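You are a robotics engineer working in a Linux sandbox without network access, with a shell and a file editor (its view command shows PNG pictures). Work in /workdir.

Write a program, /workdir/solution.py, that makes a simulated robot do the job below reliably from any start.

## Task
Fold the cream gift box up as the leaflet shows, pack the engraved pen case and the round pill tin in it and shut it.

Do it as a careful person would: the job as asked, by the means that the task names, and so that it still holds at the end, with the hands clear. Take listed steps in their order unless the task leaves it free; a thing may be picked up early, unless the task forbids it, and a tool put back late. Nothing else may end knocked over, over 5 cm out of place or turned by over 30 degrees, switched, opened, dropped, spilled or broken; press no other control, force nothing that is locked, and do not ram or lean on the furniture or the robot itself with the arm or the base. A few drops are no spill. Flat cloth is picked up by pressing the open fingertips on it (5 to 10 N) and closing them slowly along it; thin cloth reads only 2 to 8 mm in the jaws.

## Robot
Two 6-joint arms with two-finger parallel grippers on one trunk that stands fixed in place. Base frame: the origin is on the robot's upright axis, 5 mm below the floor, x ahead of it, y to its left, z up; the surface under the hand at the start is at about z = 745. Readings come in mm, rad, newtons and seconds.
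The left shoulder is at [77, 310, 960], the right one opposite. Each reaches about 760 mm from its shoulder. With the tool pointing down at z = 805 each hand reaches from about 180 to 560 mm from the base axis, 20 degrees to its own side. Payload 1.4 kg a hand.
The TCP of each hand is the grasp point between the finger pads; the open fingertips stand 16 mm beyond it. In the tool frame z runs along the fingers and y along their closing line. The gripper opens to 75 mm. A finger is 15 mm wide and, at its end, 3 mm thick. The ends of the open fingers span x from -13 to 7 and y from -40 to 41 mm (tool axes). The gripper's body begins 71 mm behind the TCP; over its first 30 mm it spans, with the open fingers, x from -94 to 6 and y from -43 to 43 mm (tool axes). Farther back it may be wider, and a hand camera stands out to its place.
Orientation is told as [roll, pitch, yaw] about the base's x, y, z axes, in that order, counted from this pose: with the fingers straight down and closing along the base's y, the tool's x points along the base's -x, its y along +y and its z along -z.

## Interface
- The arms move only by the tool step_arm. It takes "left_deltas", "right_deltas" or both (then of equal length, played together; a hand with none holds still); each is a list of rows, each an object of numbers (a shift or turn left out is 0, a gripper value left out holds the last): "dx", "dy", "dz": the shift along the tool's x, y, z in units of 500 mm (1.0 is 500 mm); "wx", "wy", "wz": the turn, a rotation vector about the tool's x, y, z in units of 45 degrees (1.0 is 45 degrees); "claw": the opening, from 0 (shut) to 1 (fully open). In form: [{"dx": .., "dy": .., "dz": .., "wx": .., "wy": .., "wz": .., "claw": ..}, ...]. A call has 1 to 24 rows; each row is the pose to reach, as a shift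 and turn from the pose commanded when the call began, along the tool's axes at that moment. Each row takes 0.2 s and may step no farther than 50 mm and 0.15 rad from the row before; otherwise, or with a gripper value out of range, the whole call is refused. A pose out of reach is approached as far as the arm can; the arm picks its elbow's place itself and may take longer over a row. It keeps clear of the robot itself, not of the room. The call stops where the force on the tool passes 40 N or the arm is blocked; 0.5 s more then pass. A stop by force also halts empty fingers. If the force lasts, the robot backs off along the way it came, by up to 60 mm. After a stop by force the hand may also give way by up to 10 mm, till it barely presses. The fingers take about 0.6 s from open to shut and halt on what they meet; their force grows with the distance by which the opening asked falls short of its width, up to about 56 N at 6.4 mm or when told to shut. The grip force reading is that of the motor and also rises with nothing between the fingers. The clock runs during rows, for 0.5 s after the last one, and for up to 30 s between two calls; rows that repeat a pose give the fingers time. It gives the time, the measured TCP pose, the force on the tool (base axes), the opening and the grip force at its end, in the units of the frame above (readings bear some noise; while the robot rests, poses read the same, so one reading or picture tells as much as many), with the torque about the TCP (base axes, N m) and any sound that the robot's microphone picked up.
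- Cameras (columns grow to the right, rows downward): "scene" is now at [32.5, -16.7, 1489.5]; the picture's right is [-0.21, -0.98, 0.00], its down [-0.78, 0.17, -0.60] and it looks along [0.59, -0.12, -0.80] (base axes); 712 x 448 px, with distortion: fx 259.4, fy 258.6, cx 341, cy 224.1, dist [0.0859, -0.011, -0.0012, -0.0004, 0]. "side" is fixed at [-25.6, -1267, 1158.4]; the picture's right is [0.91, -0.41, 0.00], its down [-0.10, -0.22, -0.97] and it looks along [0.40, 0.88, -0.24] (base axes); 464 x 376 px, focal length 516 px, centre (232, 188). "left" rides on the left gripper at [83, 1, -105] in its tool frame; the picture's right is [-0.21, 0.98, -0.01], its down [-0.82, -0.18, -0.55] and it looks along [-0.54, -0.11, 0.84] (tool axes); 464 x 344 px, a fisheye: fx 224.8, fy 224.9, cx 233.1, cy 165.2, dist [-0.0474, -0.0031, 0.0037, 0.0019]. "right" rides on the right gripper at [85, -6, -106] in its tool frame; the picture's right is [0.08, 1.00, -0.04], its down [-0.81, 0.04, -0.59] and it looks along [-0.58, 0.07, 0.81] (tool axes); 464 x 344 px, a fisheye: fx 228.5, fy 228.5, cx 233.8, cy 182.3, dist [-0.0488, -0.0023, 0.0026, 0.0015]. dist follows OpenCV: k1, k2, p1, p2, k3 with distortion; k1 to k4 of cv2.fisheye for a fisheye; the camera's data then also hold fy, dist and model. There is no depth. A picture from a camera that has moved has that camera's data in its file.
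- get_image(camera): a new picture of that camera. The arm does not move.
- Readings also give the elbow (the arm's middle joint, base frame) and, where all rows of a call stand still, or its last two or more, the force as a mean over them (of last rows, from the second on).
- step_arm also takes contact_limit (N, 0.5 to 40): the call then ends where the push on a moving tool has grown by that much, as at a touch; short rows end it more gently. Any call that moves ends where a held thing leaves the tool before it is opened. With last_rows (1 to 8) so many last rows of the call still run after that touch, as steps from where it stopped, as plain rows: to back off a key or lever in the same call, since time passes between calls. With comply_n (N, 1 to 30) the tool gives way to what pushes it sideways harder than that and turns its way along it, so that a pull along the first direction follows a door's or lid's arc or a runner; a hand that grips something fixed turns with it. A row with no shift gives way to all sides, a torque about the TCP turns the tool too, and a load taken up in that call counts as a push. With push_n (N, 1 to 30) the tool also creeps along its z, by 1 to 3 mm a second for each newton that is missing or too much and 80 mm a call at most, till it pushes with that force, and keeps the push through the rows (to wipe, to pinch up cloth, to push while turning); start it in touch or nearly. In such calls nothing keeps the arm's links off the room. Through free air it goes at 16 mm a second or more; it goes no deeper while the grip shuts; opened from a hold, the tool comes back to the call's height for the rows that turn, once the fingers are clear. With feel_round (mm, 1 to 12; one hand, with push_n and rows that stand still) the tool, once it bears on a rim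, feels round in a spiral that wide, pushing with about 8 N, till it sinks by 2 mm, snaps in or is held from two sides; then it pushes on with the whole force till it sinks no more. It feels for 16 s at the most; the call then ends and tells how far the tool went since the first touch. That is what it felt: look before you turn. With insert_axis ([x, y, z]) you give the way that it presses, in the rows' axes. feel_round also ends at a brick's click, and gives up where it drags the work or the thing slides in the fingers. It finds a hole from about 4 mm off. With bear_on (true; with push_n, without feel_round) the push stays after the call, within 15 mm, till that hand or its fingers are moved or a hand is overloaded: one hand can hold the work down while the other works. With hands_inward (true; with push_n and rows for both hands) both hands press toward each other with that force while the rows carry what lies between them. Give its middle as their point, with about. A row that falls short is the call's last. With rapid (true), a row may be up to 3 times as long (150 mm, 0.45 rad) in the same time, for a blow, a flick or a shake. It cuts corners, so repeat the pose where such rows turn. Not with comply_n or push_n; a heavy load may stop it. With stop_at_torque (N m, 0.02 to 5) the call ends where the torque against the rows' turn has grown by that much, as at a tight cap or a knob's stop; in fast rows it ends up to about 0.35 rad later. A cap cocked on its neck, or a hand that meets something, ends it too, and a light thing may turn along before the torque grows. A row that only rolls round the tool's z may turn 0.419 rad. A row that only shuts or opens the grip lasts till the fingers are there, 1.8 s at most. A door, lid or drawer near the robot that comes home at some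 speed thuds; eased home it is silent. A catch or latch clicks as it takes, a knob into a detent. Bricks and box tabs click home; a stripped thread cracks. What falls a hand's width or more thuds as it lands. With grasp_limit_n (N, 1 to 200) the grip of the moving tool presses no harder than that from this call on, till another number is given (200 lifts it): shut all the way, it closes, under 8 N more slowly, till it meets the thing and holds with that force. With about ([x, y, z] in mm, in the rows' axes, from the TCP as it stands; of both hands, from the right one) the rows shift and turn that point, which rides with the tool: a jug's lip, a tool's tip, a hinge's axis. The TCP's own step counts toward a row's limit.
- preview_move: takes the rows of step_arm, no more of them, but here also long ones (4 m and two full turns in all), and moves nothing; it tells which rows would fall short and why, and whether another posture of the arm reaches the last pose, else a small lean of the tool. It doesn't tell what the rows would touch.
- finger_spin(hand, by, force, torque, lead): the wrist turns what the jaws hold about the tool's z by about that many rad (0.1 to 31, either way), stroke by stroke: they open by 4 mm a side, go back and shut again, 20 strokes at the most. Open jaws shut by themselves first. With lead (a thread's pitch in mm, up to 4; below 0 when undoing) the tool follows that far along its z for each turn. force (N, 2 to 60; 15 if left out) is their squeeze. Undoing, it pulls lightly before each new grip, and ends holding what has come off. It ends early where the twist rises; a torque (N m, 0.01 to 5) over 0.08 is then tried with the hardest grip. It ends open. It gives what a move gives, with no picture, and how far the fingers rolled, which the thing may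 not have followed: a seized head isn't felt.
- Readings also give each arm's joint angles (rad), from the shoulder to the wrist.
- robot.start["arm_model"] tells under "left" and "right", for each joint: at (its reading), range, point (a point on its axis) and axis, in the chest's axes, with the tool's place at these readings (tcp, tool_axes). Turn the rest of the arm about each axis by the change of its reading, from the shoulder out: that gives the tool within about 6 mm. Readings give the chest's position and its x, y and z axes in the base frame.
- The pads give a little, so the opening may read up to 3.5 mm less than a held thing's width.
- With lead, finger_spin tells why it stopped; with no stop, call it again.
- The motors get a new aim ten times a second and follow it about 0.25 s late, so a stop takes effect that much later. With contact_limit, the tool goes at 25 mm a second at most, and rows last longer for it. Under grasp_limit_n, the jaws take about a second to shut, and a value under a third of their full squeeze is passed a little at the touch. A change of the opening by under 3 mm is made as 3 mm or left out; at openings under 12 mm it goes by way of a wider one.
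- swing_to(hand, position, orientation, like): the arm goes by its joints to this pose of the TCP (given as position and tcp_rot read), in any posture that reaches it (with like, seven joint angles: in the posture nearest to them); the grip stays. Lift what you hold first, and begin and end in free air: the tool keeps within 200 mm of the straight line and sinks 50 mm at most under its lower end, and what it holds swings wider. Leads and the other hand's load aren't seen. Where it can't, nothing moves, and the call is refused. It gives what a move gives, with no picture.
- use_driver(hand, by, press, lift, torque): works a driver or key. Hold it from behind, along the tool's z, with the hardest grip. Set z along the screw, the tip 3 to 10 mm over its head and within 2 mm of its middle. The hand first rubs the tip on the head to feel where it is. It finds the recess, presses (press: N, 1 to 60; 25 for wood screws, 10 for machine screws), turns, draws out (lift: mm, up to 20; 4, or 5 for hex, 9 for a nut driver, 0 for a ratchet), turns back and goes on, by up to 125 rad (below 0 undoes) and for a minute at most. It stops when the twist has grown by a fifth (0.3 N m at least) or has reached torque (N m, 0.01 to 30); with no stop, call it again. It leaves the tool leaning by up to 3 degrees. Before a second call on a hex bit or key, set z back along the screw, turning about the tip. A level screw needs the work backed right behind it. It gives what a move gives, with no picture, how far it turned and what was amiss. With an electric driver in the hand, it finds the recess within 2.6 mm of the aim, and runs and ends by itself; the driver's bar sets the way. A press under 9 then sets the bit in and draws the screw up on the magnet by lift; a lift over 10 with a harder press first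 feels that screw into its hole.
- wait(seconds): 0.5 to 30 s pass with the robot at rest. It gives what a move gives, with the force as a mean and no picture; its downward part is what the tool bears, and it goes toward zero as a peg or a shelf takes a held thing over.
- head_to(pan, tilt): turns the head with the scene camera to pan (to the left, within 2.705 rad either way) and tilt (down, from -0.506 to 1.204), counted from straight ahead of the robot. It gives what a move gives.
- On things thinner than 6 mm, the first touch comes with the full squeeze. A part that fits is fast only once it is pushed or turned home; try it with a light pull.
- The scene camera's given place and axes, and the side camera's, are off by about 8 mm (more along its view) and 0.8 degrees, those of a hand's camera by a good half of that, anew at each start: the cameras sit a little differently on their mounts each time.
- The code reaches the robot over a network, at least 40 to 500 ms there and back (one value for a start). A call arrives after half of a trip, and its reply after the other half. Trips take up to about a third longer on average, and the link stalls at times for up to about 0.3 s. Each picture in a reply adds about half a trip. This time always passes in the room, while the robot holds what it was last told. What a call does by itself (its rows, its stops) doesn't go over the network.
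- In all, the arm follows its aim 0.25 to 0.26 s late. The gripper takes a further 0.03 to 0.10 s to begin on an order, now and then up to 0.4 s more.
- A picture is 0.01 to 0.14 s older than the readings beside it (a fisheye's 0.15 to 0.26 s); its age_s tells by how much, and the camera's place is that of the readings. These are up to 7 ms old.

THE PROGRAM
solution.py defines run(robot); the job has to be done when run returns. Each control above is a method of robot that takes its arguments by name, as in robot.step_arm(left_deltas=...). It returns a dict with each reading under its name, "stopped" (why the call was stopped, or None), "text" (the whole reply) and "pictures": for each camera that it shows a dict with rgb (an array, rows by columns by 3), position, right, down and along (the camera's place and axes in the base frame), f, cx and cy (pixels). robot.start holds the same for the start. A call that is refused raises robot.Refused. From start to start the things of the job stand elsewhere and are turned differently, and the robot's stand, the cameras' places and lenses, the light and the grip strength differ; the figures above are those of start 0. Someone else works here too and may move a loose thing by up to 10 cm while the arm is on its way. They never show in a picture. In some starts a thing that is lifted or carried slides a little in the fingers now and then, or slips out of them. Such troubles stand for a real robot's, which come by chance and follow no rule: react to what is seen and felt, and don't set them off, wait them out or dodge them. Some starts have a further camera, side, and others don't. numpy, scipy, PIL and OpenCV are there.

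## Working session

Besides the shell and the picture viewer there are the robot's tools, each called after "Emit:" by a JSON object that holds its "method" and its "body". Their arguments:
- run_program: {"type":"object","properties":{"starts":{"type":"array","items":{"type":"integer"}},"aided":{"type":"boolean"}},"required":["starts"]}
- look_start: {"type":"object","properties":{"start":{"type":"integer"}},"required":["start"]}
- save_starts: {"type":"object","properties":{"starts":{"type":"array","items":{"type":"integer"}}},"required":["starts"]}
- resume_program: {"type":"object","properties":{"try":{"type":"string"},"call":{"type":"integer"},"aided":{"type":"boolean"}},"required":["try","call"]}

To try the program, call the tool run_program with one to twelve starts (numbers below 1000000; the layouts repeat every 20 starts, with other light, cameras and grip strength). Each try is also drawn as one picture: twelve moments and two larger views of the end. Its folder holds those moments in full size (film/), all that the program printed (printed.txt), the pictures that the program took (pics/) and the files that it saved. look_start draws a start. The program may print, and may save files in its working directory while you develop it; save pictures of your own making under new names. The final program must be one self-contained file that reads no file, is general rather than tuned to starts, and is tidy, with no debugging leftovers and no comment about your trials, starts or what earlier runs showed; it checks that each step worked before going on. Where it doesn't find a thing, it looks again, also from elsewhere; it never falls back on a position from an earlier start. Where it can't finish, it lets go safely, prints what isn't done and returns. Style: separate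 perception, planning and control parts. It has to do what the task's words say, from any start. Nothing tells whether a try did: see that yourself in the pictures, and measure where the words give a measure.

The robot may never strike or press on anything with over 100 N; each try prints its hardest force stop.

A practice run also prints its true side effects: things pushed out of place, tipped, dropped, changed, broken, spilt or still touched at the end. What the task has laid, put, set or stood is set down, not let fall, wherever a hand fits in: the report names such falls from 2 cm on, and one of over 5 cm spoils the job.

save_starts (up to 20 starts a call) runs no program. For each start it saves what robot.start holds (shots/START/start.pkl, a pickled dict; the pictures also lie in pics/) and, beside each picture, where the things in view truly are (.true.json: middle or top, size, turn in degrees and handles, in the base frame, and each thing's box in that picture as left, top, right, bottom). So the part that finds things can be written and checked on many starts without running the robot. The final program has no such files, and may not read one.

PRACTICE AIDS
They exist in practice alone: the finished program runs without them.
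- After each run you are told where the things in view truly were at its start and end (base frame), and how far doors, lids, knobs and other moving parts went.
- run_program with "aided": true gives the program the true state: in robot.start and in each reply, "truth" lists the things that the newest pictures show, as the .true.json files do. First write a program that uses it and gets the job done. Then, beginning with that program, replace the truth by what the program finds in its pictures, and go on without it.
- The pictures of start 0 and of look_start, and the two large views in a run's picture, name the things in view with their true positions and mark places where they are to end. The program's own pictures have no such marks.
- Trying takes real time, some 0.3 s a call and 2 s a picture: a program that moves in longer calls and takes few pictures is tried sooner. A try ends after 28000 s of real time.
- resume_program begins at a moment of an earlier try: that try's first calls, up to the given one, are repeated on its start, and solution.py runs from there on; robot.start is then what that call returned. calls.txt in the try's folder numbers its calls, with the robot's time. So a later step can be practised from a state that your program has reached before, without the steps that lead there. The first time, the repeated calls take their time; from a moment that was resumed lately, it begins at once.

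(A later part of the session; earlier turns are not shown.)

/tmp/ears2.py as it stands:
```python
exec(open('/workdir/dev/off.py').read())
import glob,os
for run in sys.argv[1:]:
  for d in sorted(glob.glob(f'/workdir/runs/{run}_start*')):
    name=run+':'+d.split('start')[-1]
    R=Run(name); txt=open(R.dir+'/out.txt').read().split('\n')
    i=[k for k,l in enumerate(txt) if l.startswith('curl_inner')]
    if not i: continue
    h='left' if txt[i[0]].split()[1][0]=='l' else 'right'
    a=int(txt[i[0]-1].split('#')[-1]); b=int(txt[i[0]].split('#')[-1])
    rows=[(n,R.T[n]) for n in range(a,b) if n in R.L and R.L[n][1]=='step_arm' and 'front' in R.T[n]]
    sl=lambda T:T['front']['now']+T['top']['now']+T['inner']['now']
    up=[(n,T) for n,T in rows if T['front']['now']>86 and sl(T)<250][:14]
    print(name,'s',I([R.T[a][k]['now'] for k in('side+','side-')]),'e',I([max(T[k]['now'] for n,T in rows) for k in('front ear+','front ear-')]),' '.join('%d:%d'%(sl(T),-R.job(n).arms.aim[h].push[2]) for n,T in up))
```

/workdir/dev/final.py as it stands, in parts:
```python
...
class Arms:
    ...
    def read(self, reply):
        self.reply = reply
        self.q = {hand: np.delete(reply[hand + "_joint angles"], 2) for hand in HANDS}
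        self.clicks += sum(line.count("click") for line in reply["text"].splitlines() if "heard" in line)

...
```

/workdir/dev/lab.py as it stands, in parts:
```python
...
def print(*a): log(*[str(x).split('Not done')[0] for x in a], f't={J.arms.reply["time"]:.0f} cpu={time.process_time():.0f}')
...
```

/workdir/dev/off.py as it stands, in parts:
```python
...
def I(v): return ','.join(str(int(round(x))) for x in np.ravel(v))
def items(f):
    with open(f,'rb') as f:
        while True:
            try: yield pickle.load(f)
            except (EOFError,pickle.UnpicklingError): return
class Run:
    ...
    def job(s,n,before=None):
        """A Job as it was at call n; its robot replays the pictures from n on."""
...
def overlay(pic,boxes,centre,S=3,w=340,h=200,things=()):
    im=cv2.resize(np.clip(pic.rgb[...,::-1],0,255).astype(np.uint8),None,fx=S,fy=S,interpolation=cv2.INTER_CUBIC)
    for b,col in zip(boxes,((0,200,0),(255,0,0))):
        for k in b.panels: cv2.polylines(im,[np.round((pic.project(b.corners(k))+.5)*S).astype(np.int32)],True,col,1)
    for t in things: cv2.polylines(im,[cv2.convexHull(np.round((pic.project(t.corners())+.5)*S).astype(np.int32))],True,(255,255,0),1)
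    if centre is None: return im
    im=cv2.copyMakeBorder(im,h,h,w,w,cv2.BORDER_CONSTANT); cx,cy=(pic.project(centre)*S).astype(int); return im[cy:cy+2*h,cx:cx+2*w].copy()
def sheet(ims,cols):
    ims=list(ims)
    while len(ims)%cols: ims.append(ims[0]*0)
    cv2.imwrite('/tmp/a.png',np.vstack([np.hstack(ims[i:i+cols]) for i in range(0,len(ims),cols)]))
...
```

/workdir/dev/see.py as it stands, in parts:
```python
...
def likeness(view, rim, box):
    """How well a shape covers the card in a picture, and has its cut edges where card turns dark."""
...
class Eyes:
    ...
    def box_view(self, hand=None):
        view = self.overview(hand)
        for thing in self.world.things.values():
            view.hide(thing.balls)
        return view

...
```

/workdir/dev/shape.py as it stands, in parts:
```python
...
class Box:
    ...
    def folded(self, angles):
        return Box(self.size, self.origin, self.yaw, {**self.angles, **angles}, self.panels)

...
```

```bash
cd /workdir/dev && bash odd 084 | cut -c1-260; python /tmp/ears2.py 084 | cut -c1-130
```

```text
== 065_start5
cal [192 176 51] [490 115 742] 2 95979798898666789897996888966 #105 see case [6 -0] see tin [-3 1] 
lift:inner l18 -> inner=7^25~3 #329
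lift:inner l18 -> inner=15^36~11 #345
shut r25/25 see case [6 -0] <pen case>550,-355> see case/r [-2 -10] see case [7 -3] -> #666
shut r23/25 -> back=44^91 lid=20^40 flap=56 at 429,188,1 #756
shut r10/16 -> back=45^91 lid=20^40 flap=56 w+=78~85 at 442,222,3 #785
[shut>499,-111,-27] Stopped because the pen case is out of reach t=1900 cpu=66 moves 8 lifts 7
== 065_start7
cal [181 164 54] [363 173 744] -8 99676767879867997967989798789 #105 see case [4 -1] see tin [-0 0] 
[rais:s+>drag327,45,-26] -> at 337,78,-18 #139
turn:be+ r22/25 -> be+=90^156~106 #308
fold:w- r14/15 -> s+=89 fe+=90~64 w+=85~97 w-=88^153~79 poserr[13.4 -5.7] at 394,113,-11 misfit[23.5 7.8] #578
[fold:w->392,77,-3] MOVED? 58 -> s+=89 w+=85~93 at 382,128,-2 #585
fold:w- r25/17 -> be+=89~102 w+=85~105 w-=94^160~87 poserr[14.7 -2.3] at 396,115,-12 misfit[18.4 9.2] #606
fold:flap r20/22 MOVED? 20 -> front=90~96 s+=89~79 poserr[14.5 -3.2] misfit[20.2 3.2] #613
fold:flap r18/22 MOVED? 22 -> s-=89 poserr[14.2 -4.3] misfit[20.9 3.5] #620
fold:flap r19/22 MOVED? 23 -> poserr[14.1 -4.4] misfit[21 3.5] #627
fold:flap r19/22 MOVED? 23 -> poserr[14 -4.8] misfit[21.4 3.4] #634
Stopped because the flap doesn't stay up t=1620 cpu=71 moves 5 lifts 6
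== 065_start17
cal [206 167 53] [426 104 737 ] 204 76667764974756655866899697957 #104 see case [1 -5] see tin [1 -3] 
curl_inner r13/16 -> front=52^91 top=56^96~72 inner=25^57~10 at 335,-21,176 #422
curl_inner r12/18 (heard: click, click #456) -> front=90 top=82^91 inner=97^109 s+=89 s-=89 #468
lift:w+ l24 -> w+=2^12 #498
lift:w+ l23 -> w+=16^40 #518
[shut>399,-63,181] <pen case>410,-390> see case/r [1 -3] see case [2 -5] -> #672
shut l22/25 see case [2 -5] <pen case>396,-28> see case/r [-0 -1] STOP#692(the thing is not between the fingers) see case [4 -4] -> #701
see tin [1 -3] <pill tin>397,-92> see tin/l [2 -2] see tin [-4 11] -> #732
see case [4 4] see tin [-4 11] shut l22/25 -> back=86~65 lid=50^88~30 flap=29^85~48 w-=88 #761
shut l23/25 -> back=52^68~40 lid=51~67 flap=29~21 w-=79~87 at 401,-136,183 #788
shut l24/25 -> back=67^84~50 lid=51 flap=29 w-=74~87 at 404,-184,182 #816
shut l22/21 -> back=51^70 lid=50 flap=29 w-=68~87 poserr[-0.9 -2.6] at 414,-259,181 #844
Stopped because the lid doesn't stay shut t=1878 cpu=70 moves 5 lifts 7
== 066_start2
cal [196 163 46] [377 115 739] 12 99496677799698677767877998777 #107 see case [7 -0] see tin [-3 2] 
lift:inner l18 -> inner=10^27 #346
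lift:inner l18 -> inner=17^39 #365
raise_front l25/20 -> front=43^86 top=-1^7~4 inner=13^26 fe+=90 #388
curl_inner l22/21 -> front=47^91~44 top=58^94~83 inner=18^28~96 #461
curl_inner l20/20 -> front=52^69~41 top=38^58~77 inner=13~91 at 379,90,1 #481
curl_inner l21/21 -> front=52^72~44 at 379,78,1 #502
curl_inner l21/21 -> front=52^72~44 top=37~83 at 376,64,1 #523
curl_inner l21/21 -> front=52^80~19 top=24^38~2 inner=12~102 at 375,54,0 misfit[2.8 2.2] #545
raise_front l6/20 STOP#557(the card is not between the fingers) -> front=52^72~56 top=32~20 inner=15~21 #569
curl_inner l22/20 -> front=53^92 top=56^98~60 inner=19^41~15 #622
curl_inner l14/21 -> front=32^91~21 top=55^95~68 inner=19~98 #670
Stopped because the front wall doesn't lock t=1811 cpu=60 moves 3 lifts 4
== 066_start5
cal [192 176 52 ] [492 114 743 ] 2 95899986868687789897996888966 #106 see case [8 -4] see tin [-2 1] 
lift:inner l18 -> inner=10^29~6 #329
lift:inner l18 -> inner=16^39~11 #345
curl_inner l14/15 -> front=41^82 top=60^90~82 inner=18^27~97 #447
curl_inner l20/15 -> front=10^91~40 top=10^76~0 inner=11^24~60 back=13~8 lid=13~0 flap=5~0 s+=82~41 fe+=90~40 be+=88~-16 w+=0~48 fe-=90~0 be-=89~0 poserr[135.6 110.3] at 616,469,-4 misfit[23.2 142.8] #485
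[curl_inner>375,60,-0] <pill tin>410,-250> (heard: thud #486) see tin/l [-21 -10] STOP#492(the thing is not between the fingers) see tin NO see tin [118 -63] -> front=17 top=18~0 inner=13~33 back=9 lid=6~0 s+=82^92 fe+=86~40 be+=88~96 w+=1~89 fe-=90^124 poserr
<pill tin>550,600> see tin/l NO see tin NO see tin NO see tin/l [-147 -469] -> poserr[4.7 2.4] misfit[0.9 21.4] #516
<pill tin>445,-425> see tin/r NO STOP#522(the thing is not between the fingers) see tin NO see tin NO see tin/l [-147 -467] -> poserr[4.7 2.5] misfit[1 21.6] #538
<pill tin>445,-425> see tin/r NO STOP#544(the thing is not between the fingers) see tin NO see tin NO see tin/l [-147 -467] -> poserr[4.7 2.4] misfit[1.1 21.2] #560
<pill tin>445,-425> see tin/r NO STOP#565(the thing is not between the fingers) see tin NO see tin NO see tin/l [-147 -469] -> poserr[4.6 2.5] misfit[0.9 20.8] #580
Stopped because the pill tin is in the way t=1378 cpu=68 moves 4 lifts 4
== 066_start7
cal [181 164 54] [363 173 745 ] -8 99676767879867998967989798789 #105 see case [2 -1] see tin [-2 0] 
[rais:s+>drag331,91,-18] -> at 341,109,-14 #140
rais:s- l11/12 -> s-=86^146 fe-=-12^0~0 be-=-12^0~0 #231
turn:be+ r21/25 -> be+=90^156~105 #304
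curl_inner l18/11 -> front=68^115 top=48^70 inner=12 fe+=95^159~90 #455
curl_inner l20/11 -> front=69^117 top=48^71 inner=12 #506
curl_inner l20/11 -> front=76^93 top=47^61~91 inner=73^131~14 s+=89 fe+=88^117 s-=89 #557
curl_inner l16/12 STOP#567(out of reach) -> front=85 top=45~81 inner=71~8 s+=84 #579
curl_inner l12/6 STOP#594(out of reach) STOP#595(out of reach) STOP#596(6 (left): the arm was blo) -> inner=71~8 at 392,141,-9 #606
curl_inner l12/6 -> front=78^89 top=46^64~90 inner=73^104~10 s+=88 at 401,158,-7 #645
curl_inner l12/6 STOP#657(out of reach) STOP#658(out of reach) -> front=79^91 top=45~87 inner=72~9 fe+=94~91 be+=85~102 #669
curl_inner l12/6 STOP#681(out of reach) STOP#682(out of reach) -> front=79^91 inner=71~11 be+=78~102 #693
Stopped because the front wall doesn't lock t=1676 cpu=60 moves 4 lifts 3
== 066_start17
cal [206 167 53] [427 104 736] 204 76667664974756665866899587957 #104 see case [1 -5] see tin [1 -3] 
lift:inner r17 -> inner=9^26 #330
lift:inner r17 -> inner=15^36 #348
curl_inner r13/16 -> front=30^91~34 top=64^115~33 inner=18^37~38 #453
curl_inner r24/15 -> front=52^91 top=64^97~44 inner=17~40 #506
curl_inner r13/16 (heard: click, click #547) -> front=90 top=80 inner=99^130 s+=89 s-=89 #555
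[shut>407,-61,187] <pen case>410,-390> see case/r [-1 -3] STOP#744(the thing is not between the fingers) see case NO see case [2 -6] -> #754
see case [-1 0] see tin [-4 -1] shut l25/25 -> back=83~96 lid=51^90~91 flap=-5^84~88 fe+=90~103 be+=88~56 fe-=90~96 misfit[0 6.9] #829
The box is folded, packed and shut t=1849 cpu=89 moves 6 lifts 7
== 067_start2
 l22/21 -> front=27^91~118 top=47^97~81 inner=67~98 back=9^28~0 fe+=84^109~89 be+=90~-8 w+=0~80 s-=84~16 fe-=84^106~89 be-=88~-40 w-=0~56 poserr[317 74] at 755,476,-55 misfit[26 74] #440
[lift:flap>none] Stopped because there is no room for the hands t=1221 cpu=15 moves 1 lifts 0
== 068_start2
 l22/21 (heard: click, click #444) -> front=90 top=81^98 inner=98^111~112 s+=89 s-=89 #452
shut r25/25 see case [7 -0] <pen case>379,62> see case/r [9 2] see case [-0 0] -> #629
see tin [-1 2] <pill tin>378,124> see tin/l NO see tin NO see tin [-4 2] -> #640
The box is folded, packed and shut t=1912 cpu=42 moves 0 lifts 3
== 069_start0
cal [205 190 55] [416 38 746] -18 76600085005075965380004578069 #105 see case [-1 4] see tin [-0 -0] 
lift:s- l21 STOP#118(3 (left): the held thing ) -> s-=5^22 #128
lift:s- l20 -> s-=19^42 #146
lift:s+ l25 STOP#203(15 (left): the force on t) -> s+=3^11 at 357,75,-11 #212
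lift:s+ l25 -> s+=17^38 #232
[fold:w+>399,107,-13] MOVED? 164 -> #559
[fold:w+>398,112,-13] MOVED? 332 -> #566
[fold:w+>403,66,-15] MOVED? 141 -> #573
[fold:w+>389,113,-11] MOVED? 185 -> #580
Stopped because there is no room for the hands t=1485 cpu=57 moves 7 lifts 8
== 069_start1
cal [212 175 52] [372 -1 733] 15 99888878799909588889008756969 #106 see case [2 -1] see tin [1 3] 
see case [-3 1] see tin [2 3] shut r25/25 -> back=86~52 lid=50^89~47 flap=44^78 misfit[19.6 0 ] #647
-> back=49 flap=44~41 w+=97~112 fe-=90~95 misfit[18.9 0 ] #658
shut r25/25 MOVED? 10 -> s+=89~112 misfit[19.1 0.2] #665
-> top=81~0 inner=98~72 misfit[22.4 0 ] #676
shut r25/25 MOVED? 12 -> top=81~24 misfit[20.5 0 ] #683
-> inner=98~48 misfit[22.1 0 ] #694
shut r25/25 MOVED? 12 -> top=81~48 misfit[19.4 0 ] #701
-> top=81~24 misfit[21.4 0 ] #712
Stopped because the lid doesn't stay shut t=1782 cpu=248 moves 3 lifts 6
== 069_start3
cal [187 190 55] [448 -81 744 ] 23 99889899967990997669859570887 #105 see case [2 1] see tin [4 1] 
rais:s- r25/25 -> s-=87^147 fe-=-13^0~0 be-=-13^0~0 #160
[lift:s+>356,84,4] <pen case>375,-530> see case/r [6 -5] see case [4 0] -> #174
rais:s+ l10/25 -> s+=83^142 poserr[-1.5 -2.3] #240
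turn:fe+ l25/25 -> fe+=90^157 poserr[-1.3 -2.4] #259
turn:fe- l9/25 -> fe-=89^157 poserr[-1.1 -2.3] #279
turn:be+ r12/25 -> be+=89^156 poserr[-0.3 -2.5] #299
lift:inner l18 -> inner=10^28 poserr[-1.5 -2.2] #336
crease_top l8/25 -> front=39 top=51^91~47 poserr[-1.2 -2.7] #377
curl_inner l11/11 (heard: click, click #403) -> front=90 top=81^98 inner=98^109 s+=89 poserr[-1.3 -2.5] #411
[lift:w->370,81,5] -> poserr[-1.1 -2.8] #443
lift:w- r20 -> w-=16^38 poserr[-0.6 -2.8] #461
raise_back r25/23 -> back=21^77 poserr[-0.9 -2.6] #504
fold:w+ r11/20 -> w+=94^167 poserr[-0.9 -3 ] #531
fold:w- r18/15 -> w-=98^171 poserr[-0.9 -3.2] #559
The box is folded, packed and shut t=1485 cpu=78 moves 3 lifts 6
== 069_start4
cal [208 185 53] [391 -83 739] 4 97008958998890977985088087097 #106 see case [3 -1] see tin [3 7] 
lift:s- l13 MOVED? 813 -> #115
lift:s- l13 MOVED? 808 -> #122
lift:s- l13 MOVED? 811 -> #129
lift:s- l13 MOVED? 810 -> #136
lift:s- l13 MOVED? 810 -> #143
lift:s- l13 MOVED? 812 -> #150
lift:s- l13 MOVED? 807 -> #157
lift:s- l13 MOVED? 807 -> #164
lift:s- l13 MOVED? 810 -> #171
lift:s- l13 MOVED? 810 -> #178
lift:s- l13 MOVED? 815 -> #185
lift:s- l13 MOVED? 816 -> #192
Stopped because the side- stays flat t=413 cpu=22 moves 0 lifts 12
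== 069_start5
cal [192 176 51] [492 114 741] 2 95869898898676798569698986897 #104 see case [8 -2] see tin [-2 1] 
lift:inner l18 -> inner=11^28~6 #326
lift:inner l18 -> inner=17^39~11 #342
The box is folded, packed and shut t=1769 cpu=87 moves 7 lifts 7
== 069_start7
cal [180 164 54 ] [362 173 745] -8 99676767879867997967989798789 #105 see case [0 -1] see tin [-2 0] 
[rais:s+>drag331,91,-18] -> at 341,110,-14 #139
raise_back r24/13 STOP#514(out of reach) STOP#515(out of reach) STOP#516(out of reach) -> back=28^77 at 351,245,4 #526
[fold:w+>374,37,-12] <pen case>550,-320> see case/r [4 -1] see case [2 -0] -> #540
-> be+=88~105 #553
 self.do(partial(to_fold_on_lid, name, most + 3 * attempt), self.hands.hook, {name: rest}, attempt)
 ~~~~~~~^^^^^^^^^^^^^^^^^^^^^^^^^^^^^^^^^^^^^^^^^^^^^^^^^^^^^^^^^^^^^^^^^^^^^^^^^^^^^^^^^^^^^^^^^^^
 File "solution.py", line 2012, in do
 self.carry_out(strokes, perform, self.world.box.folded(outcome), mishaps)
 ~~~~~~~~~~~~~~^^^^^^^^^^^^^^^^^^^^^^^^^^^^^^^^^^^^^^^^^^^^^^^^^^^^^^^^^^^
 File "solution.py", line 2008, in carry_out
 self.eyes.track(expected, mishaps)
 ~~~~~~~~~~~~~~~^^^^^^^^^^^^^^^^^^^
 File "solution.py", line 2203, in g
 if after: after(r, *a, **k)
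 ~~~~~^^^^^^^^^^^^
 File "solution.py", line 2225, in tracked
 o.append(f"{nick(k)}={t:.0f}" + (f"^{R.peak[k]:.0f}" if R.peak.get(k, 0) > t + 8 else '') + (f"~{a:.0f}" if abs(a - t) > 3 else '')); G['seen'][k] = t, a
 ~~~~~~^^^
KeyError: 'base' moves 6 lifts 6
== 069_start9
cal [179 173 53 ] [339 93 730] -11 89959997848958797764779987788 #106 see case [-2 -3] see tin [3 5] 
[fold:w->357,176,18] -> poserr[1.9 1.8] at 347,171,18 #604
fold:w- r25/16 -> back=24 w-=98^172 poserr[2.1 1.5] #630
fold:flap r10/23 -> flap=54^99 poserr[2.1 1.7] #654
-> lid=93 flap=87~95 poserr[1.5 -2.2] #756
The box is folded, packed and shut t=1721 cpu=87 moves 9 lifts 6
== 069_start17
cal [206 168 53] [427 104 736] 204 76667764974756655866899597957 #104 see case [-1 -5] see tin [1 -3] 
 self.do(partial(to_fold_on_lid, name, most + 3 * attempt), self.hands.hook, {name: rest}, attempt)
 ~~~~~~~^^^^^^^^^^^^^^^^^^^^^^^^^^^^^^^^^^^^^^^^^^^^^^^^^^^^^^^^^^^^^^^^^^^^^^^^^^^^^^^^^^^^^^^^^^^
 File "solution.py", line 2012, in do
 self.carry_out(strokes, perform, self.world.box.folded(outcome), mishaps)
 ~~~~~~~~~~~~~~^^^^^^^^^^^^^^^^^^^^^^^^^^^^^^^^^^^^^^^^^^^^^^^^^^^^^^^^^^^
 File "solution.py", line 2008, in carry_out
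 self.eyes.track(expected, mishaps)
 ~~~~~~~~~~~~~~~^^^^^^^^^^^^^^^^^^^
 File "solution.py", line 2203, in g
 if after: after(r, *a, **k)
 ~~~~~^^^^^^^^^^^^
 File "solution.py", line 2225, in tracked
 o.append(f"{nick(k)}={t:.0f}" + (f"^{R.peak[k]:.0f}" if R.peak.get(k, 0) > t + 8 else '') + (f"~{a:.0f}" if abs(a - t) > 3 else '')); G['seen'][k] = t, a
 ~~~~~~^^^
KeyError: 'base' moves 5 lifts 6
== 070_start0
cal [204 190 55] [416 38 747] -18 76585785533575965484644577369 #105 see case [0 4] see tin [-0 -1] 
lift:s- l21 -> s-=4^23 #126
lift:s- l20 -> s-=19^42 #146
lift:s+ l25 -> s+=0^10 at 352,86,-8 #209
lift:s+ l24 STOP#221(6 (left): the held thing ) -> s+=2 at 335,87,-5 #231
lift:s+ l25 -> s+=17^39 #251
curl_inner l13/10 STOP#492(the inner wall doesn't roll over) -> front=52^91 top=63^80~44 inner=10^22~58 fe+=90^106 #504
curl_inner l13/10 STOP#525(out of reach) STOP#527(out of reach) -> front=53^92 top=52^63~79 inner=7~99 at 391,-0,1 #537
curl_inner l20/17 (heard: click, click #561) -> front=90 top=81^91 inner=98^110 s+=89 s-=89 #569
The box is folded, packed and shut t=2165 cpu=92 moves 8 lifts 9
== 070_start1
cal [212 175 52] [372 -1 733] 15 99898978798989598889778756969 #106 see case [1 -3] see tin [-1 5] 
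The box is folded, packed and shut t=1512 cpu=74 moves 3 lifts 6
== 070_start4
cal [208 185 53] [391 -83 740] 4 97558958998899777984788588797 #106 see case [3 1] see tin [1 7] 
[rais:s+>340,-6,15] <pen case>375,-565> see case/r [-3 -3] see case [2 -2] -> #194
crease_top l8/25 -> front=40^48 top=50^89 fe+=90~95 s-=82~78 #401
curl_inner l23/18 STOP#430(the inner wall doesn't roll over) -> front=52^91~63 top=50^74~46 inner=12^28~41 s-=84~80 #442
curl_inner l22/20 STOP#480(21 (right): the force on ) -> front=22^90~26 top=16^60~3 inner=10^23~20 back=7~0 lid=7~13 s-=73^84~66 be-=72^90~-7 poserr[0.3 2.9] at 425,293,11 #490
crease_top l8/25 STOP#510(the card is not between the fingers) -> front=30^42 top=21~6 inner=10~26 back=1 #521
crease_top l8/25 STOP#528(the card is not between the fingers) -> front=30^45 top=26~9 inner=13~32 lid=7 #539
crease_top l8/25 STOP#546(the card is not between the fingers) -> front=31^46 top=26~8 inner=14~33 be-=72~-2 #557
crease_top l8/25 STOP#564(the card is not between the fingers) -> top=26~8 inner=14~34 #575
crease_top l8/25 STOP#582(the card is not between the fingers) -> top=26~7 inner=14~34 be-=72~2 #593
crease_top l8/25 STOP#600(the card is not between the fingers) -> top=26~7 inner=14~34 #611
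Stopped because the front wall doesn't lock t=1412 cpu=76 moves 4 lifts 3
< truncated lines 224-480 >
... front=43^87~39 top=-1^7~5 inner=13^26 be+=77^89~103 #362
raise_back r25/18 -> back=20^68~23 lid=5^24~0 be+=88~102 #503
put_:pen case r15 put_:pill tin l25 shut r25/25 see case [4 1] <pen case>391,37> see case/r [4 5] STOP#585(8 (right): the held thing) see case NO see case [4 1] -> #595
<pen case>391,37> see case/r [4 3] see case [1 1] -> #610
<pen case>391,36> see case/l [1 1] see case [0 0] -> #623
see tin [-1 1] <pill tin>386,97> see tin/l [-2 0] STOP#629(the thing is not between the fingers) see tin NO see tin [3 2] -> #639
The box is folded, packed and shut t=1652 cpu=70 moves 2 lifts 7
== 081_start28
cal [206 179 48] [473 103 734] 17 95998875788999776767799999767 #103 see case [1 -1] see tin [-1 -2] 
[lift:s+>407,154,1] <pen case>445,-355> see case/r [-1 1] see case [-4 3] -> #166
lift:s+ l25 -> s+=5^23 #201
lift:s+ l25 -> s+=17^39 #222
lift:inner l16 -> inner=8^25 #372
lift:inner l16 STOP#381(3 (left): the force on th) -> inner=6 at 342,101,-3 #389
lift:inner l15 -> inner=14^34~10 #409
lift:w+ r25 -> w+=16^36~10 #508
lift:w+ r25 -> w+=25^52~17 #527
The box is folded, packed and shut t=1803 cpu=80 moves 6 lifts 10
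== 081_start30
cal [185 190 50] [330 61 733] -11 67997679954365556555995578623 #107 see case [3 0] see tin [1 3] 
lift:inner l18 -> inner=9^28 #328
lift:inner l18 -> inner=16^38 #344
The box is folded, packed and shut t=1510 cpu=69 moves 2 lifts 7
== 081_start31
cal [189 184 47] [426 -6 740] -28 89959766465799768596577966766 #108 see case [6 -2] see tin [-1 0] 
lift:inner l15 -> inner=9^27 #319
lift:inner l15 -> inner=15^36 #336
put_:pen case r25 put_:pill tin l25 shut r16/25 see case [21 -4] <pen case>378,6> see case/r [5 0] see case [0 3] -> #618
The box is folded, packed and shut t=1543 cpu=71 moves 3 lifts 7
== 081_start33
cal [181 165 53] [390 45 737] -19 98976998988986788886978988577 #107 see case [1 -1] see tin [-4 3] 
[crease_top>none] crease_top l5/25 -> front=35^47 top=56^100 #363
fold:flap r25/25 -> base=-28 flap=56^101 poserr[-2.4 9.4] #613
The box is folded, packed and shut t=1687 cpu=83 moves 6 lifts 6
== 081_start35
cal [207 191 50] [439 -13 742] -15 98988398787676487961876699996 #106 see case [1 -5] see tin [1 -1] 
The box is folded, packed and shut t=1627 cpu=71 moves 5 lifts 6
== 081_start36
cal [191 170 50] [329 29 746] 33 88887878775745987887667678877 #106 see case [2 0] see tin [4 4] 
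-> lid=95 poserr[0.1 2.7] #670
The box is folded, packed and shut t=1501 cpu=76 moves 5 lifts 6
== 081_start38
cal [201 161 53 ] [362 117 739] -12 88565899767669997896998998989 #106 see case [2 -2] see tin [0 3] 
turn:be- l25/25 STOP#310(out of reach) STOP#311(out of reach) STOP#312(out of reach) -> be-=-5 at 377,75,2 #321
turn:be- l24/25 -> be-=88^156 #341
put_:pen case r22 put_:pill tin l25 shut r25/25 see case [2 -2] <pen case>340,-355> see case/r [-2 -2] STOP#608(5 (right): the held thing) see case NO see case [1 -3] -> #618
<pen case>340,-355> see case/r [-1 -1] see case [3 -2] -> #631
<pen case>379,42> see case/r [-1 -2] see case [-3 1] -> #646
see case [-3 1] see tin [3 3] shut r25/25 -> back=86~40 lid=68^82~51 flap=62^108 #694
shut r25/25 -> back=88 lid=95 flap=85^108 #734
The box is folded, packed and shut t=1658 cpu=88 moves 3 lifts 6
== 082_start1007
cal [180 164 54 ] [366 170 741] -9 98565665999899999985856885987 #112 see case [1 -1] see tin [1 0] 
[rais:s+>drag346,72,-18] -> at 354,103,-14 #148
[crease_top>none] crease_top l4/25 -> front=35^45~38 top=56^101 inner=8^18 #407
fold:w- r23/20 -> base=-24 s-=89 w-=97^172 poserr[0.1 6.7] #606
level r24 -> base=0 back=28 #615
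fold:flap r24/19 -> base=-27 flap=59^107~62 poserr[-0.1 9 ] #639
level r24 -> base=0 #648
The box is folded, packed and shut t=1626 cpu=91 moves 6 lifts 6
== 082_start2309
STOP#31(out of reach) cal [178 173 53 ] [340 95 732] -12 7997999698657867977897998857 #111 see case [-0 -4] see tin [3 3] 
rais:s+ r25/24 -> s+=12 #149
rais:s+ r25/24 -> s+=83^141 #180
<pen case>368,27> see case/r [1 -6] STOP#707(the thing is not between the fingers) STOP#707(the thing is not between the fingers) see case NO see case [-5 7] -> #717
<pen case>368,27> see case/r [1 -9] see case [3 0] -> #733
The box is folded, packed and shut t=1790 cpu=99 moves 8 lifts 6
== 082_start3412
cal [184 182 46] [356 46 734] -28 75699884557664987686865857668 #103 see case [3 -1] see tin [-2 4] 
lift:inner l15 -> inner=11^29 #309
lift:inner l13 -> inner=18^41~13 #325
The box is folded, packed and shut t=1530 cpu=76 moves 1 lifts 7
== 082_start4514
STOP#70(out of reach) STOP#71(out of reach) STOP#72(out of reach) cal [208 190 48] [338 -71 739] -7 7685777798988998983958879587 #116 see case [4 -3] see tin [-1 4] 
[rais:s+>drag328,-32,-12] -> #150
curl_inner l21/22 -> front=32^91~38 top=12^80~30 inner=117~12 lid=10~0 flap=11~0 s+=92~3 be+=87~-16 w+=0~79 s-=92~1 be-=87~-40 w-=0~47 poserr[265.1 94.7] at 705,478,-34 misfit[26.8 5.6] #469
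[crease_top>none] Stopped because there is no room for the hands t=1062 cpu=69 moves 5 lifts 3
== 082_start5619
cal [195 167 52] [306 -69 744] -9 65976796875799957546896985967 #106 see case [-1 -0] see tin [4 2] 
[turn:be->446,223,-22] -> s-=82 poserr[2.9 -0.8] #297
turn:be- l25/25 -> s-=85 be-=89^156 poserr[3.2 -0.6] #319
lift:inner l19 -> inner=9^25 poserr[2.6 -0.9] #336
[crease_top>393,221,-22] <pill tin>270,390> see tin/l [4 2] see tin [3 5] -> #375
-> front=45~39 s-=82~77 poserr[3.9 -0.3] #389
[crease_top>382,172,-10] -> top=0~4 poserr[2.5 -0.7] #400
curl_inner l20/14 (heard: click, click #446) -> front=90 top=81^98 inner=98^108 s+=89 fe+=90^100~86 s-=89 poserr[3 -0] #454
lift:w+ r5 -> w+=15^35 poserr[3.2 -0.1] #474
[lift:w->338,176,-11] -> poserr[3 0.1] #486
[lift:w->324,243,12] -> poserr[3.2 0.9] #499
lift:w- l18 -> w-=17^37 poserr[3 0.7] #517
lift:flap r25 -> flap=16^37 poserr[3.3 0.2] #535
[raise_back>324,244,6] -> poserr[3 0.9] #548
[fold:w+>318,247,5] -> poserr[3.1 1.6] #597
[fold:w+>477,218,-43] -> poserr[3.8 0.2] #609
fold:w+ r20/24 -> back=27 w+=100^172 poserr[2.9 0.4] #634
[fold:w->460,232,-12] -> poserr[3.7 -0.1] #645
fold:w- r23/22 -> w-=98^171 poserr[3.6 -0.2] #670
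fold:flap r25/25 -> back=30 flap=56^100~64 poserr[3.5 0.3] #694
[put_:pen case>396,83,-26] -> poserr[2.9 -0.2] #706
put_:pen case r24 put_:pill tin l25 [shut>375,60,0] -> poserr[2.6 -0.7] #719
shut r25/25 see case [-1 -0] <pen case>373,28> see case/r [3 -2] see case [3 2] -> poserr[2.5 -0.8] #736
see tin [3 3] <pill tin>373,91> see tin/l [5 1] see tin [4 3] -> flap=56~60 poserr[2.4 -0.7] #753
The box is folded, packed and shut t=2098 cpu=106 moves 12 lifts 6
== 082_start6717
STOP#29(out of reach) STOP#31(out of reach) cal [207 168 53] [423 106 737] 205 7565556984478466868958466769 #114 see case [0 -5] see tin [10 -1] 
crease_top r4/25 -> front=32^46~35 top=59^106~55 fe-=83~95 #397
fold:w- l25/22 -> back=26 w-=99^172 poserr[0.2 -2.6] #605
fold:flap l25/25 -> flap=56^102~61 poserr[-0.4 -3 ] #627
put_:pen case r24 put_:pill tin l19 [shut>401,-87,183] <pen case>445,-460> see case/r [0 -1] see case [-2 -5] -> poserr[-0.5 -3 ] #640
-> poserr[-0.1 -2.9] #654
shut l24/25 see case [-2 -5] <pen case>395,-54> see case/r [2 -3] see case [10 2] -> poserr[-0.2 -2.9] #670
see tin [8 -1] <pill tin>398,-117> see tin/l [6 -3] see tin [-3 -4] -> poserr[-0.3 -2.9] #687
see case [10 2] see tin [-3 -4] shut l24/25 -> back=89 lid=93 flap=87^109 s-=90~95 #717
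-> poserr[-0.5 -2.5] #728
The box is folded, packed and shut t=1730 cpu=105 moves 6 lifts 6
== 082_start7800
cal [204 190 55] [414 41 744] -17 75446458595659546998654675635 #106 see case [-2 4] see tin [1 1] 
rais:s- l23/25 -> s-=86^146 fe-=-12^0~0 be-=-12^0~0 #158
lift:s+ l25 STOP#183(6 (left): the held thing ) -> s+=3 at 364,78,-6 #192
lift:s+ l25 STOP#205(15 (left): the force on t) -> s+=4^14 at 343,80,-4 #214
lift:s+ l25 -> s+=18^40 #234
[crease_top>none] crease_top l2/25 -> front=35^46~38 top=55^98~50 #415
The box is folded, packed and shut t=1723 cpu=86 moves 6 lifts 8
== 082_start8902
cal [196 163 46] [378 111 738] 12 99957776888796668767896899967 #104 see case [6 0] see tin [-5 2] 
turn:be- l25/25 STOP#306(out of reach) STOP#307(out of reach) STOP#308(out of reach) STOP#309(out of reach) -> be-=-4 at 367,96,6 #317
turn:be- l20/25 STOP#321(out of reach) STOP#322(out of reach) STOP#323(out of reach) -> be-=-4 #332
turn:be- l15/25 STOP#336(out of reach) STOP#337(out of reach) STOP#338(out of reach) STOP#339(out of reach) -> be-=-4 #347
turn:be- l14/25 -> be-=89^157 #367
The box is folded, packed and shut t=1751 cpu=88 moves 3 lifts 6
== 082_start9103
cal [188 191 55] [447 -85 744] 22 96768589979799877977687857688 #104 see case [1 -2] see tin [3 1] 
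[lift:s+>364,84,10] <pen case>375,-565> see case/r [3 -4] see case [4 -2] -> #171
[crease_top>none] crease_top l4/25 -> front=34^45 top=56^100~52 #388
fold:w+ r20/16 -> lid=4~0 w+=96^171~99 poserr[-1.4 -2.3] #535
fold:w- r8/14 -> w-=95^166 poserr[-2 -2.1] #564
The box is folded, packed and shut t=1475 cpu=83 moves 3 lifts 6
== 082_start10205
cal [192 175 51] [494 118 739] 2 96786669899989789899787987977 #104 see case [3 5] see tin [-2 -1] 
lift:inner l18 -> inner=10^28~7 #326
lift:inner l18 -> inner=16^38~12 #343
see tin [-2 -1] <pill tin>409,135> see tin/l [-0 -1] STOP#673(the thing is not between the fingers) STOP#673(the thing is not between the fingers) see tin NO see tin [-4 1] -> #683
The box is folded, packed and shut t=1722 cpu=90 moves 5 lifts 7
== 083_start8902
== 084_start11001
cal [213 175 52] [371 -2 739] 15 95899887759988878868998867698 #107 see case [-1 -1] see tin [1 3] 
-> front=90~84 back=88~94 lid=94~88 flap=85~95 poserr[0.3 -4.5] #660
The box is folded, packed and shut t=1550 cpu=76 moves 3 lifts 6
== 084_start12104
cal [207 185 53 ] [394 -85 734] 4 98647968998889888869787686898 #108 see case [2 -0] see tin [6 3] 
[rais:s+>340,-6,15] <pen case>445,-600> see case/r [-2 -0] see case [6 9] -> #197
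rais:s+ l21/19 -> s+=87^149 fe+=-16^0~0 be+=-16^0~0 #244
turn:fe+ l25/25 STOP#251(the card is not between the fingers) -> s+=72^87 fe+=-12^0 be+=-16^0 fe-=-9^0 #262
turn:fe+ l18/25 -> s+=88~74 fe+=88^156~92 #281
lift:inner l20 -> inner=6^24 #371
lift:inner l19 -> inner=14^34 #388
put_:pen case r25 put_:pill tin l25 shut r25/25 see case [6 9] <pen case>380,43> see case/r [6 7] see case [-0 3] -> #683
The box is folded, packed and shut t=1675 cpu=93 moves 5 lifts 7
== 084_start13206
cal [179 159 49] [430 -32 735] -23 79945655656698755756776665569 #105 see case [5 -1] see tin [4 5] 
rais:s- l25/25 -> s-=88^150~84 fe-=-20^0~0 be-=-20^0~0 #156
turn:fe- l25/25 STOP#248(the card is not between the fingers) -> s-=73^88~85 fe-=-15^0~115 #260
lift:inner l16 -> inner=11^28 #330
lift:inner l14 -> inner=17^40 #347
raise_front l25/11 -> front=43^81~39 top=-1~5 inner=14^25 s-=76^87~85 fe-=-22^0~116 #372
curl_inner l18/16 (heard: click, click #419) -> front=89 top=81^98 inner=98^111 s+=89 fe+=90^101~86 s-=73~79 fe-=-32^0~115 #426
[lift:w->399,72,4] -> s-=88~82 fe-=-65^0~115 #460
The box is folded, packed and shut t=1656 cpu=85 moves 3 lifts 7
== 084_start14308
cal [206 180 48] [476 100 732] 17 98988778999988979688767896788 #104 see case [-3 1] see tin [2 1] 
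rais:s- r25/25 -> s-=86^147 fe-=-12^0~0 be-=-12^0~0 #153
[lift:s+>410,155,4] <pen case>445,-355> see case/r [-3 1] see case [-4 1] -> #167
lift:inner l16 -> inner=8^25 #354
lift:inner l16 -> inner=14^34~10 #371
fold:flap r25/25 -> flap=55^100~98 #674
see case [-4 0] see tin [1 3] shut r25/25 -> back=88 lid=95~98 flap=85^106 poserr[-1 2.4] #748
The box is folded, packed and shut t=1737 cpu=97 moves 6 lifts 7
== 084_start15410
cal [185 190 50] [330 66 738] -11 69443754338799834683643485655 #108 see case [4 0] see tin [2 3] 
lift:inner l17 -> inner=10^28 #344
lift:inner l15 -> inner=17^39 #360
[fold:w+>394,59,-14] <pen case>515,-425> see case/r [2 0] see case [3 -0] -> #539
The box is folded, packed and shut t=1664 cpu=93 moves 5 lifts 7
== 084_start16511
STOP#93(out of reach) STOP#95(out of reach) cal [188 184 47] [424 -9 742] -28 8768836868586565786588676576 #113 see case [3 0] see tin [4 2] 
rais:s- l25/25 -> s-=86^146~82 fe-=-12^0~0 be-=-12^0~0 #164
lift:s+ l25 -> s+=6^23 at 361,84,-8 #197
lift:s+ l25 -> s+=20^43 #217
turn:be+ r25/25 -> be+=87^152~99 #309
lift:inner l15 -> inner=10^27 #359
lift:inner l15 -> inner=18^38 #375
-> s-=90 poserr[1.1 2.9] #697
The box is folded, packed and shut t=1602 cpu=75 moves 3 lifts 8
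== 084_start17613
cal [180 165 53] [388 44 740] -19 97889877789899788777995898978 #105 see case [1 -1] see tin [-0 1] 
rais:s- l24/25 -> s-=87^147~84 fe-=-14^0~0 be-=-14^0~0 #155
turn:be+ r25/25 -> be+=89^156~101 #282
The box is folded, packed and shut t=1669 cpu=70 moves 2 lifts 6
== 084_start18715
cal [207 190 50] [435 -15 742] -15 99876997955588668657797997686 #107 see case [-1 4] see tin [1 -3] 
rais:s- l25/25 -> s-=88^150~84 fe-=-19^0~0 be-=-19^0~0 #156
lift:s+ l25 STOP#184(6 (left): the held thing ) -> s+=7^22 at 363,82,-6 #194
lift:s+ l24 -> s+=20^44 #214
lift:w- r25 STOP#478(5 (right): the held thing) -> w-=0^11 #486
lift:w- r25 -> w-=17^38 #508
The box is folded, packed and shut t=1776 cpu=80 moves 4 lifts 8
== 084_start19816
cal [191 170 50] [328 31 747] 34 88887778774659676877767678776 #104 see case [1 -0] see tin [4 5] 
rais:s+ l25/25 -> s+=87^147 fe+=-12^0~0 be+=-12^0~0 #155
rais:s- r13/25 -> s-=87^147~83 fe-=-12^0~0 be-=-12^0~0 #218
put_:pen case r22 put_:pill tin l25 shut r25/25 see case [1 -0] <pen case>387,11> see case/r [1 -0] STOP#567(5 (right): the held thing) STOP#567(the thing is not between the fingers) see case NO see case [1 -1] -> #577
see tin [4 5] <pill tin>382,76> see tin/l NO see tin NO see tin [2 3] -> #600
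<pill tin>382,76> see tin/l [-0 3] STOP#607(12 (left): the held thing) STOP#607(the thing is not between the fingers) see tin NO see tin [1 9] -> #617
<pill tin>382,75> see tin/l [-1 3] see tin [0 3] -> s-=89 #631
The box is folded, packed and shut t=1666 cpu=77 moves 1 lifts 6
== 084_start20918
STOP#35(out of reach) STOP#37(out of reach) cal [201 161 53] [354 122 746] -11 8878878758985896898796687767 #111 see case [-1 -1] see tin [-1 3] 
crease_top l8/25 -> front=35^46 top=56^103 s-=86~73 #417
The box is folded, packed and shut t=1596 cpu=82 moves 5 lifts 6
084:11001 s 86,85 e 97,97 176:2 187:2 198:2 216:3 233:3 241:4 247:0
084:12104 s 86,86 e 96,96 160:0 175:2 186:2 197:2 209:3 223:3 235:4 239:5 240:6 248:0
084:13206 s 81,76 e 101,-21 222:3 224:4 239:6 248:0
084:14308 s 82,86 e 103,95 168:1 184:2 199:2 217:2 221:3 223:4 241:5 247:0
084:15410 s 85,85 e 97,96 169:0 189:1 202:1 220:2 237:2 238:3 238:3 239:4 247:0
084:16511 s 82,86 e 98,95 173:1 185:2 195:2 214:3 232:3 236:4 237:5 247:0
084:17613 s 84,87 e 98,94 164:0 181:1 190:1 205:2 218:2 232:3 240:4 248:0
084:18715 s 82,88 e 103,93 173:2 182:2 193:3 206:3 220:4 238:5 239:5 247:0
084:19816 s 86,87 e 95,94 166:0 181:2 192:2 204:2 219:3 232:4 240:5 247:0
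084:20918 s 84,86 e 98,95 160:0 174:2 185:2 197:2 211:3 225:3 238:4 248:0Traceback (most recent call last):
  File "<stdin>", line 2, in <module>
FileNotFoundError: [Errno 2] No such file or directory: '/workdir/runs/083_start8902/out.txt'
```

```bash
cd /workdir/dev && cat odd | head -5 | cut -c1-200; sed -n '/    def track/,/    def find_thing/p' see.py; grep -n "LIMITS\|RANGE" see.py shape.py | head
```

```text
# odd N: only the unusual lines of the last N runs
for r in $(bash /workdir/dev/last ${1:-1}); do echo "== $(basename $r)"; python - $r/out.txt <<'P'
import sys,re
L=[l for l in open(sys.argv[1]).read().split('\n') if l]; key=lambda l:l.split(' ')[0]; moves=0; lifts=0
for i,l in enumerate(L):
    def track(self, expected, mishaps=(), side_views=()):
        """Finds the box again: it may be as a move was to leave it, as it was before, or otherwise."""
        before, view, finds = self.world.box, self.box_view(), []
        guesses = {expected, before, *map(expected.folded, mishaps)}
        creases = [name for name in before.panels if name != "base"]
        changed = {name: 12.0 for name in creases
                   if any(guess.angles[name] != before.angles[name] for guess in guesses)}
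        loose = {name: changed.get(name, 1.5) for name in creases}
        if 12 < before.slope("lid") < 45:
            guesses |= {guess.folded({"base": -guess.angles["back"]}) for guess in guesses
                        if not guess.angles["base"] and guess.slope("lid") < 45}
        foreseen = np.array([[guess.angles[name] for name in creases] for guess in guesses])
        unplanned = np.array([guess is not expected for guess in guesses])

        def score(box):
            misses = (foreseen - [box.angles[name] for name in creases]) / list(loose.values())
            surprise = (np.minimum(misses ** 2, 6).sum(1) + unplanned).min()
            return sum(likeness(each, self.rim, box) for each in (view, *side_views)) - 12 * surprise

        for turns, searched in ((range(-10, 11, 2), changed), (range(-60, 61, 3), loose)):
            for guess in guesses:
                box = fit_box(view.picture, self.rim, search_box(view, guess, turns)[0], {})
                box = search_folds(box, searched, score)
                bent = {name: spread for name, spread in loose.items() if name in changed or box.angles[name]}
                finds.append(fit_box(view.picture, self.rim, box, bent))
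            self.world.box = max(finds, key=score)
            if misfit(view, self.world.box).sum() < 7:
                return

    def find_thing(self, name, hand=None, near=None):
```

```bash
cd /workdir/dev && sed -n '/^def likeness/,/^def search_box/p;/^def search_folds/,/^def /p' see.py | head -70; sed -n '/^class Panel/,/^class Box/p' shape.py | head -50
```

```text
def likeness(view, rim, box):
    """How well a shape covers the card in a picture, and has its cut edges where card turns dark."""
    picture, (_, ridge, _, _, across) = view.picture, rim.seen(box, view.picture)
    points = rim.points(box)[ridge]
    edge, behind = (sample(picture.smooth, picture.project(np.vstack([p, box.origin]))).sum(-1) + 1
                    for p in (points, points + 7 * across[ridge]))
    return view.vote[view.drawn(box.slabs()) > 0].sum() + 60 * (np.clip(1 - edge / behind, 0, 0.3) - 0.07).sum()


def search_folds(box, loose, score):
def search_folds(box, loose, score):
    """Tries each crease at all its angles, the loosest first and in the finest steps."""
    """Tries each crease at all its angles, the loosest first and in the finest steps."""
    for name in sorted(loose, key=loose.get, reverse=True) * 2:
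    for name in sorted(loose, key=loose.get, reverse=True) * 2:
        angles = np.r_[box.angles[name], np.arange(least(name), 115, 4 if loose[name] > 5 else 8)]
        angles = np.r_[box.angles[name], np.arange(least(name), 115, 4 if loose[name] > 5 else 8)]
        box = max((box.folded({name: angle}) for angle in angles), key=score)
        box = max((box.folded({name: angle}) for angle in angles), key=score)
    return box
    return box




def fit_box(picture, rim, box, loose):
def fit_box(picture, rim, box, loose):
    """Brings the box's edges onto the picture's."""
    spread = np.r_[15, 15, 0.08, list(loose.values())]

    def shape(x):
        x = x * spread
        angles = {name: max(box.angles[name] + change, least(name) - 3) for name, change in zip(loose, x[3:])}
        if box.angles["base"] and "back" in angles:
            angles["base"] = -angles["back"]
        return box.placed(box.origin + [x[0], x[1], 0], box.yaw + x[2]).folded(angles)

    x = np.zeros(len(spread))
    for reach in (4, 3, 2, 1.5):
        edges = Edges(rim, shape(x), picture, reach)
        x = fit(lambda x, edges=edges: edges.misses(rim.points(shape(x))), x, reach / 2, 2)
    return shape(x)


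def unlike(rgb, colour, darkest, brightest):
    """How far pixels are from all shades of a colour."""
    shade = np.clip((rgb * colour).sum(-1) / (colour ** 2).sum(-1), darkest, brightest)[..., None] * colour
    return np.linalg.norm(rgb - shade, axis=-1) / np.linalg.norm(shade, axis=-1)


def misfit(view, box):
    """The area in square cm where the table shows in place of card, and that where card shows beside the box."""
    mask, shaded = view.drawn(box.slabs()), view.drawn(box.slabs(box.overhanging(view.picture.pos)))
    border = cv2.erode(mask - shaded, disc(1)) > cv2.erode(mask, disc(9))
    missing = border & (view.vote < -0.9) & (view.rgb.sum(-1) > 0.6 * view.picture.table.sum())
    extra = (cv2.dilate(mask, disc(15)) > cv2.dilate(mask, disc(2))) & (view.vote > 0.8)
    return np.array([missing.sum(), extra.sum()]) * view.STEP ** 2 / 100


class Table:
    """The table top's outline, the part of the picture that shows it, and the leaflet that stands on it."""

    def __init__(self, view, box):
        blank = cv2.dilate(view.drawn(box.slabs()), disc(5)) > 0
        top = largest((view.vote < 0) & (unlike(view.rgb, view.picture.table, 0.6, 1.6) < 0.15) | blank, 14)
        top &= self.within_edges(view, top, blank)
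        self.outline = view.hull(top & ~blank)
        within = beyond(view.points[..., :2], self.outline) < -4
        board = largest(within & (view.vote > 0.3) & ~blank, 12)
        self.bare = within & (cv2.dilate(board.astype(np.uint8), disc(6)) == 0)
class Panel:
    """A flat part of the blank. Its axes: x away from its crease, y along it, z to the box's inside."""

    def __init__(self, parent, hinge, out, outline):
        self.parent = parent
        self.hinge = np.array([*hinge, 0.0])
        self.axes = np.column_stack([[*out, 0], np.cross(EZ, [*out, 0]), EZ]).astype(float)
        outline = (np.array(outline, float) - hinge) @ self.axes[:2, :2]
        middle = outline - outline.mean(0)
        self.outline = outline[np.argsort(np.arctan2(middle[:, 1], middle[:, 0]))]
        self.length = self.outline[:, 0].max()
        normals, offsets = borders(self.outline)
        self.planes = np.vstack([np.resize(np.column_stack([normals, 0 * offsets, offsets]), (5, 4)), [0, 0, 1, 0]])


def cut_panels(width, depth, height):
    """The blank's panels, with x across the box and y toward its front wall."""
    a, b, h = width / 2, depth / 2, height
    lid, flap, rim, wing = -b - h, -b - h - depth + 10, b + h + STRIP, a - 4.3
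    ear, ear_end, tall = b - 3.3, b - 3 + 0.313 * width, a + h - 1.5

    def both(*points):
        return [(s * x, y) for x, y in points for s in (1, -1)]

    panels = {"base": Panel(None, (0, 0), (1, 0), both((a, b), (a, -b))),
              "front": Panel("base", (0, b), (0, 1), both((a, b), (a, b + h))),
              "top": Panel("front", (0, b + h), (0, 1), both((a - 3, b + h), (a - 3, rim))),
              "inner": Panel("top", (0, rim), (0, 1), both((a - 3, rim), (a - 5, rim + h - 0.4))),
              "back": Panel("base", (0, -b), (0, -1), both((a - 2, -b), (a - 2, lid))),
              "lid": Panel("back", (0, lid), (0, -1), both((wing, lid), (wing, flap))),
              "flap": Panel("lid", (0, flap), (0, -1), both((a - 10, flap), (a - 21.5, flap - h + 9)))}
    for s, mark in ((1, "+"), (-1, "-")):
        for name, parent, hinge, out, outline in (
                ("side", "base", (a, 0), (1, 0), [(a, ear), (a + h, ear), (a + h, -ear), (a, -ear)]),
                ("front ear", "side" + mark, (a + h / 2, ear), (0, 1),
                 [(a + 3, ear), (a + 3, ear_end), (tall - 10, ear_end), (tall, ear_end - 20), (tall, ear)]),
                ("back ear", "side" + mark, (a + h / 2, -ear), (0, -1),
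                 [(a + 3, -ear), (a + 3, lid - 2), (tall - 10, lid - 2), (tall, lid + 19), (tall, -ear)]),
                ("wing", "lid", (wing, (lid + flap) / 2), (1, 0),
                 [(wing, lid - 3), (wing + 19, lid - 15), (wing + h - 8.5, lid - 47), (wing + h - 8.5, flap + 23),
                  (wing, flap + 7.5)])):
            panels[name + mark] = Panel(parent, *(np.multiply(p, (s, 1)) for p in (hinge, out, outline)))
    return panels


class Box:
```

```bash
cd /workdir/dev && grep -n -A2 "^def least" see.py shape.py; cat > /tmp/e.py <<'E'
exec(open('/workdir/dev/off.py').read())
ims=[]
for name,n in (('084:13206',260),('084:13206',372),('084:12104',262)):
    R=Run(name); J=R.job(n); k=max(k for k,e in R.L.items() if k<=n and e[1]=='get_image' and e[2]['camera']=='scene')
    J2=R.job(k-1); J2.eyes.robot.k=k; v=J2.eyes.box_view(); b=J.world.box
    ear='front ear-' if '13206' in name else 'front ear+'; side='side'+ear[-1]
    tb=b.folded({side:R.T[n][side]['now'],ear:R.T[n][ear]['now']})
    for s in (b.angles[side],tb.angles[side]):
        sc=np.array([likeness(v,J2.eyes.rim,b.folded({ear:a,side:s})) for a in range(-30,130,15)]); print(name,n,round(s),I(sc-sc.max()))
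    ims.append(overlay(v.picture,[],b.origin,4,110,90))
sheet(ims,3)
E
sed -n '52,62p' off.py | cut -c1-220; python /tmp/e.py
```

```text
see.py:237:def least(name):
see.py-238-    """The smallest angle that a crease can have: only the ears are free to bend backward."""
see.py-239-    return -48 if "ear" in name else 0
def overlay(pic,boxes,centre,S=3,w=340,h=200,things=()):
    im=cv2.resize(np.clip(pic.rgb[...,::-1],0,255).astype(np.uint8),None,fx=S,fy=S,interpolation=cv2.INTER_CUBIC)
    for b,col in zip(boxes,((0,200,0),(255,0,0))):
        for k in b.panels: cv2.polylines(im,[np.round((pic.project(b.corners(k))+.5)*S).astype(np.int32)],True,col,1)
    for t in things: cv2.polylines(im,[cv2.convexHull(np.round((pic.project(t.corners())+.5)*S).astype(np.int32))],True,(255,255,0),1)
    if centre is None: return im
    im=cv2.copyMakeBorder(im,h,h,w,w,cv2.BORDER_CONSTANT); cx,cy=(pic.project(centre)*S).astype(int); return im[cy:cy+2*h,cx:cx+2*w].copy()
def sheet(ims,cols):
    ims=list(ims)
    while len(ims)%cols: ims.append(ims[0]*0)
    cv2.imwrite('/tmp/a.png',np.vstack([np.hstack(ims[i:i+cols]) for i in range(0,len(ims),cols)]))
084:13206 260 85 -142,-38,-39,-45,-43,-46,-47,-48,-48,-22,0
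084:13206 260 73 -98,-68,0,-33,-41,-47,-49,-49,-49,-14,0
084:13206 372 85 -40,-92,-75,-76,-83,-81,-85,-77,-55,0,-43
084:13206 372 76 -12,-90,-92,-52,-75,-88,-90,-82,-64,0,-61
084:12104 262 74 -259,-12,0,-112,-220,-350,-461,-552,-540,-646,-661
084:12104 262 72 -288,-45,0,-98,-206,-352,-464,-567,-566,-666,-680
```

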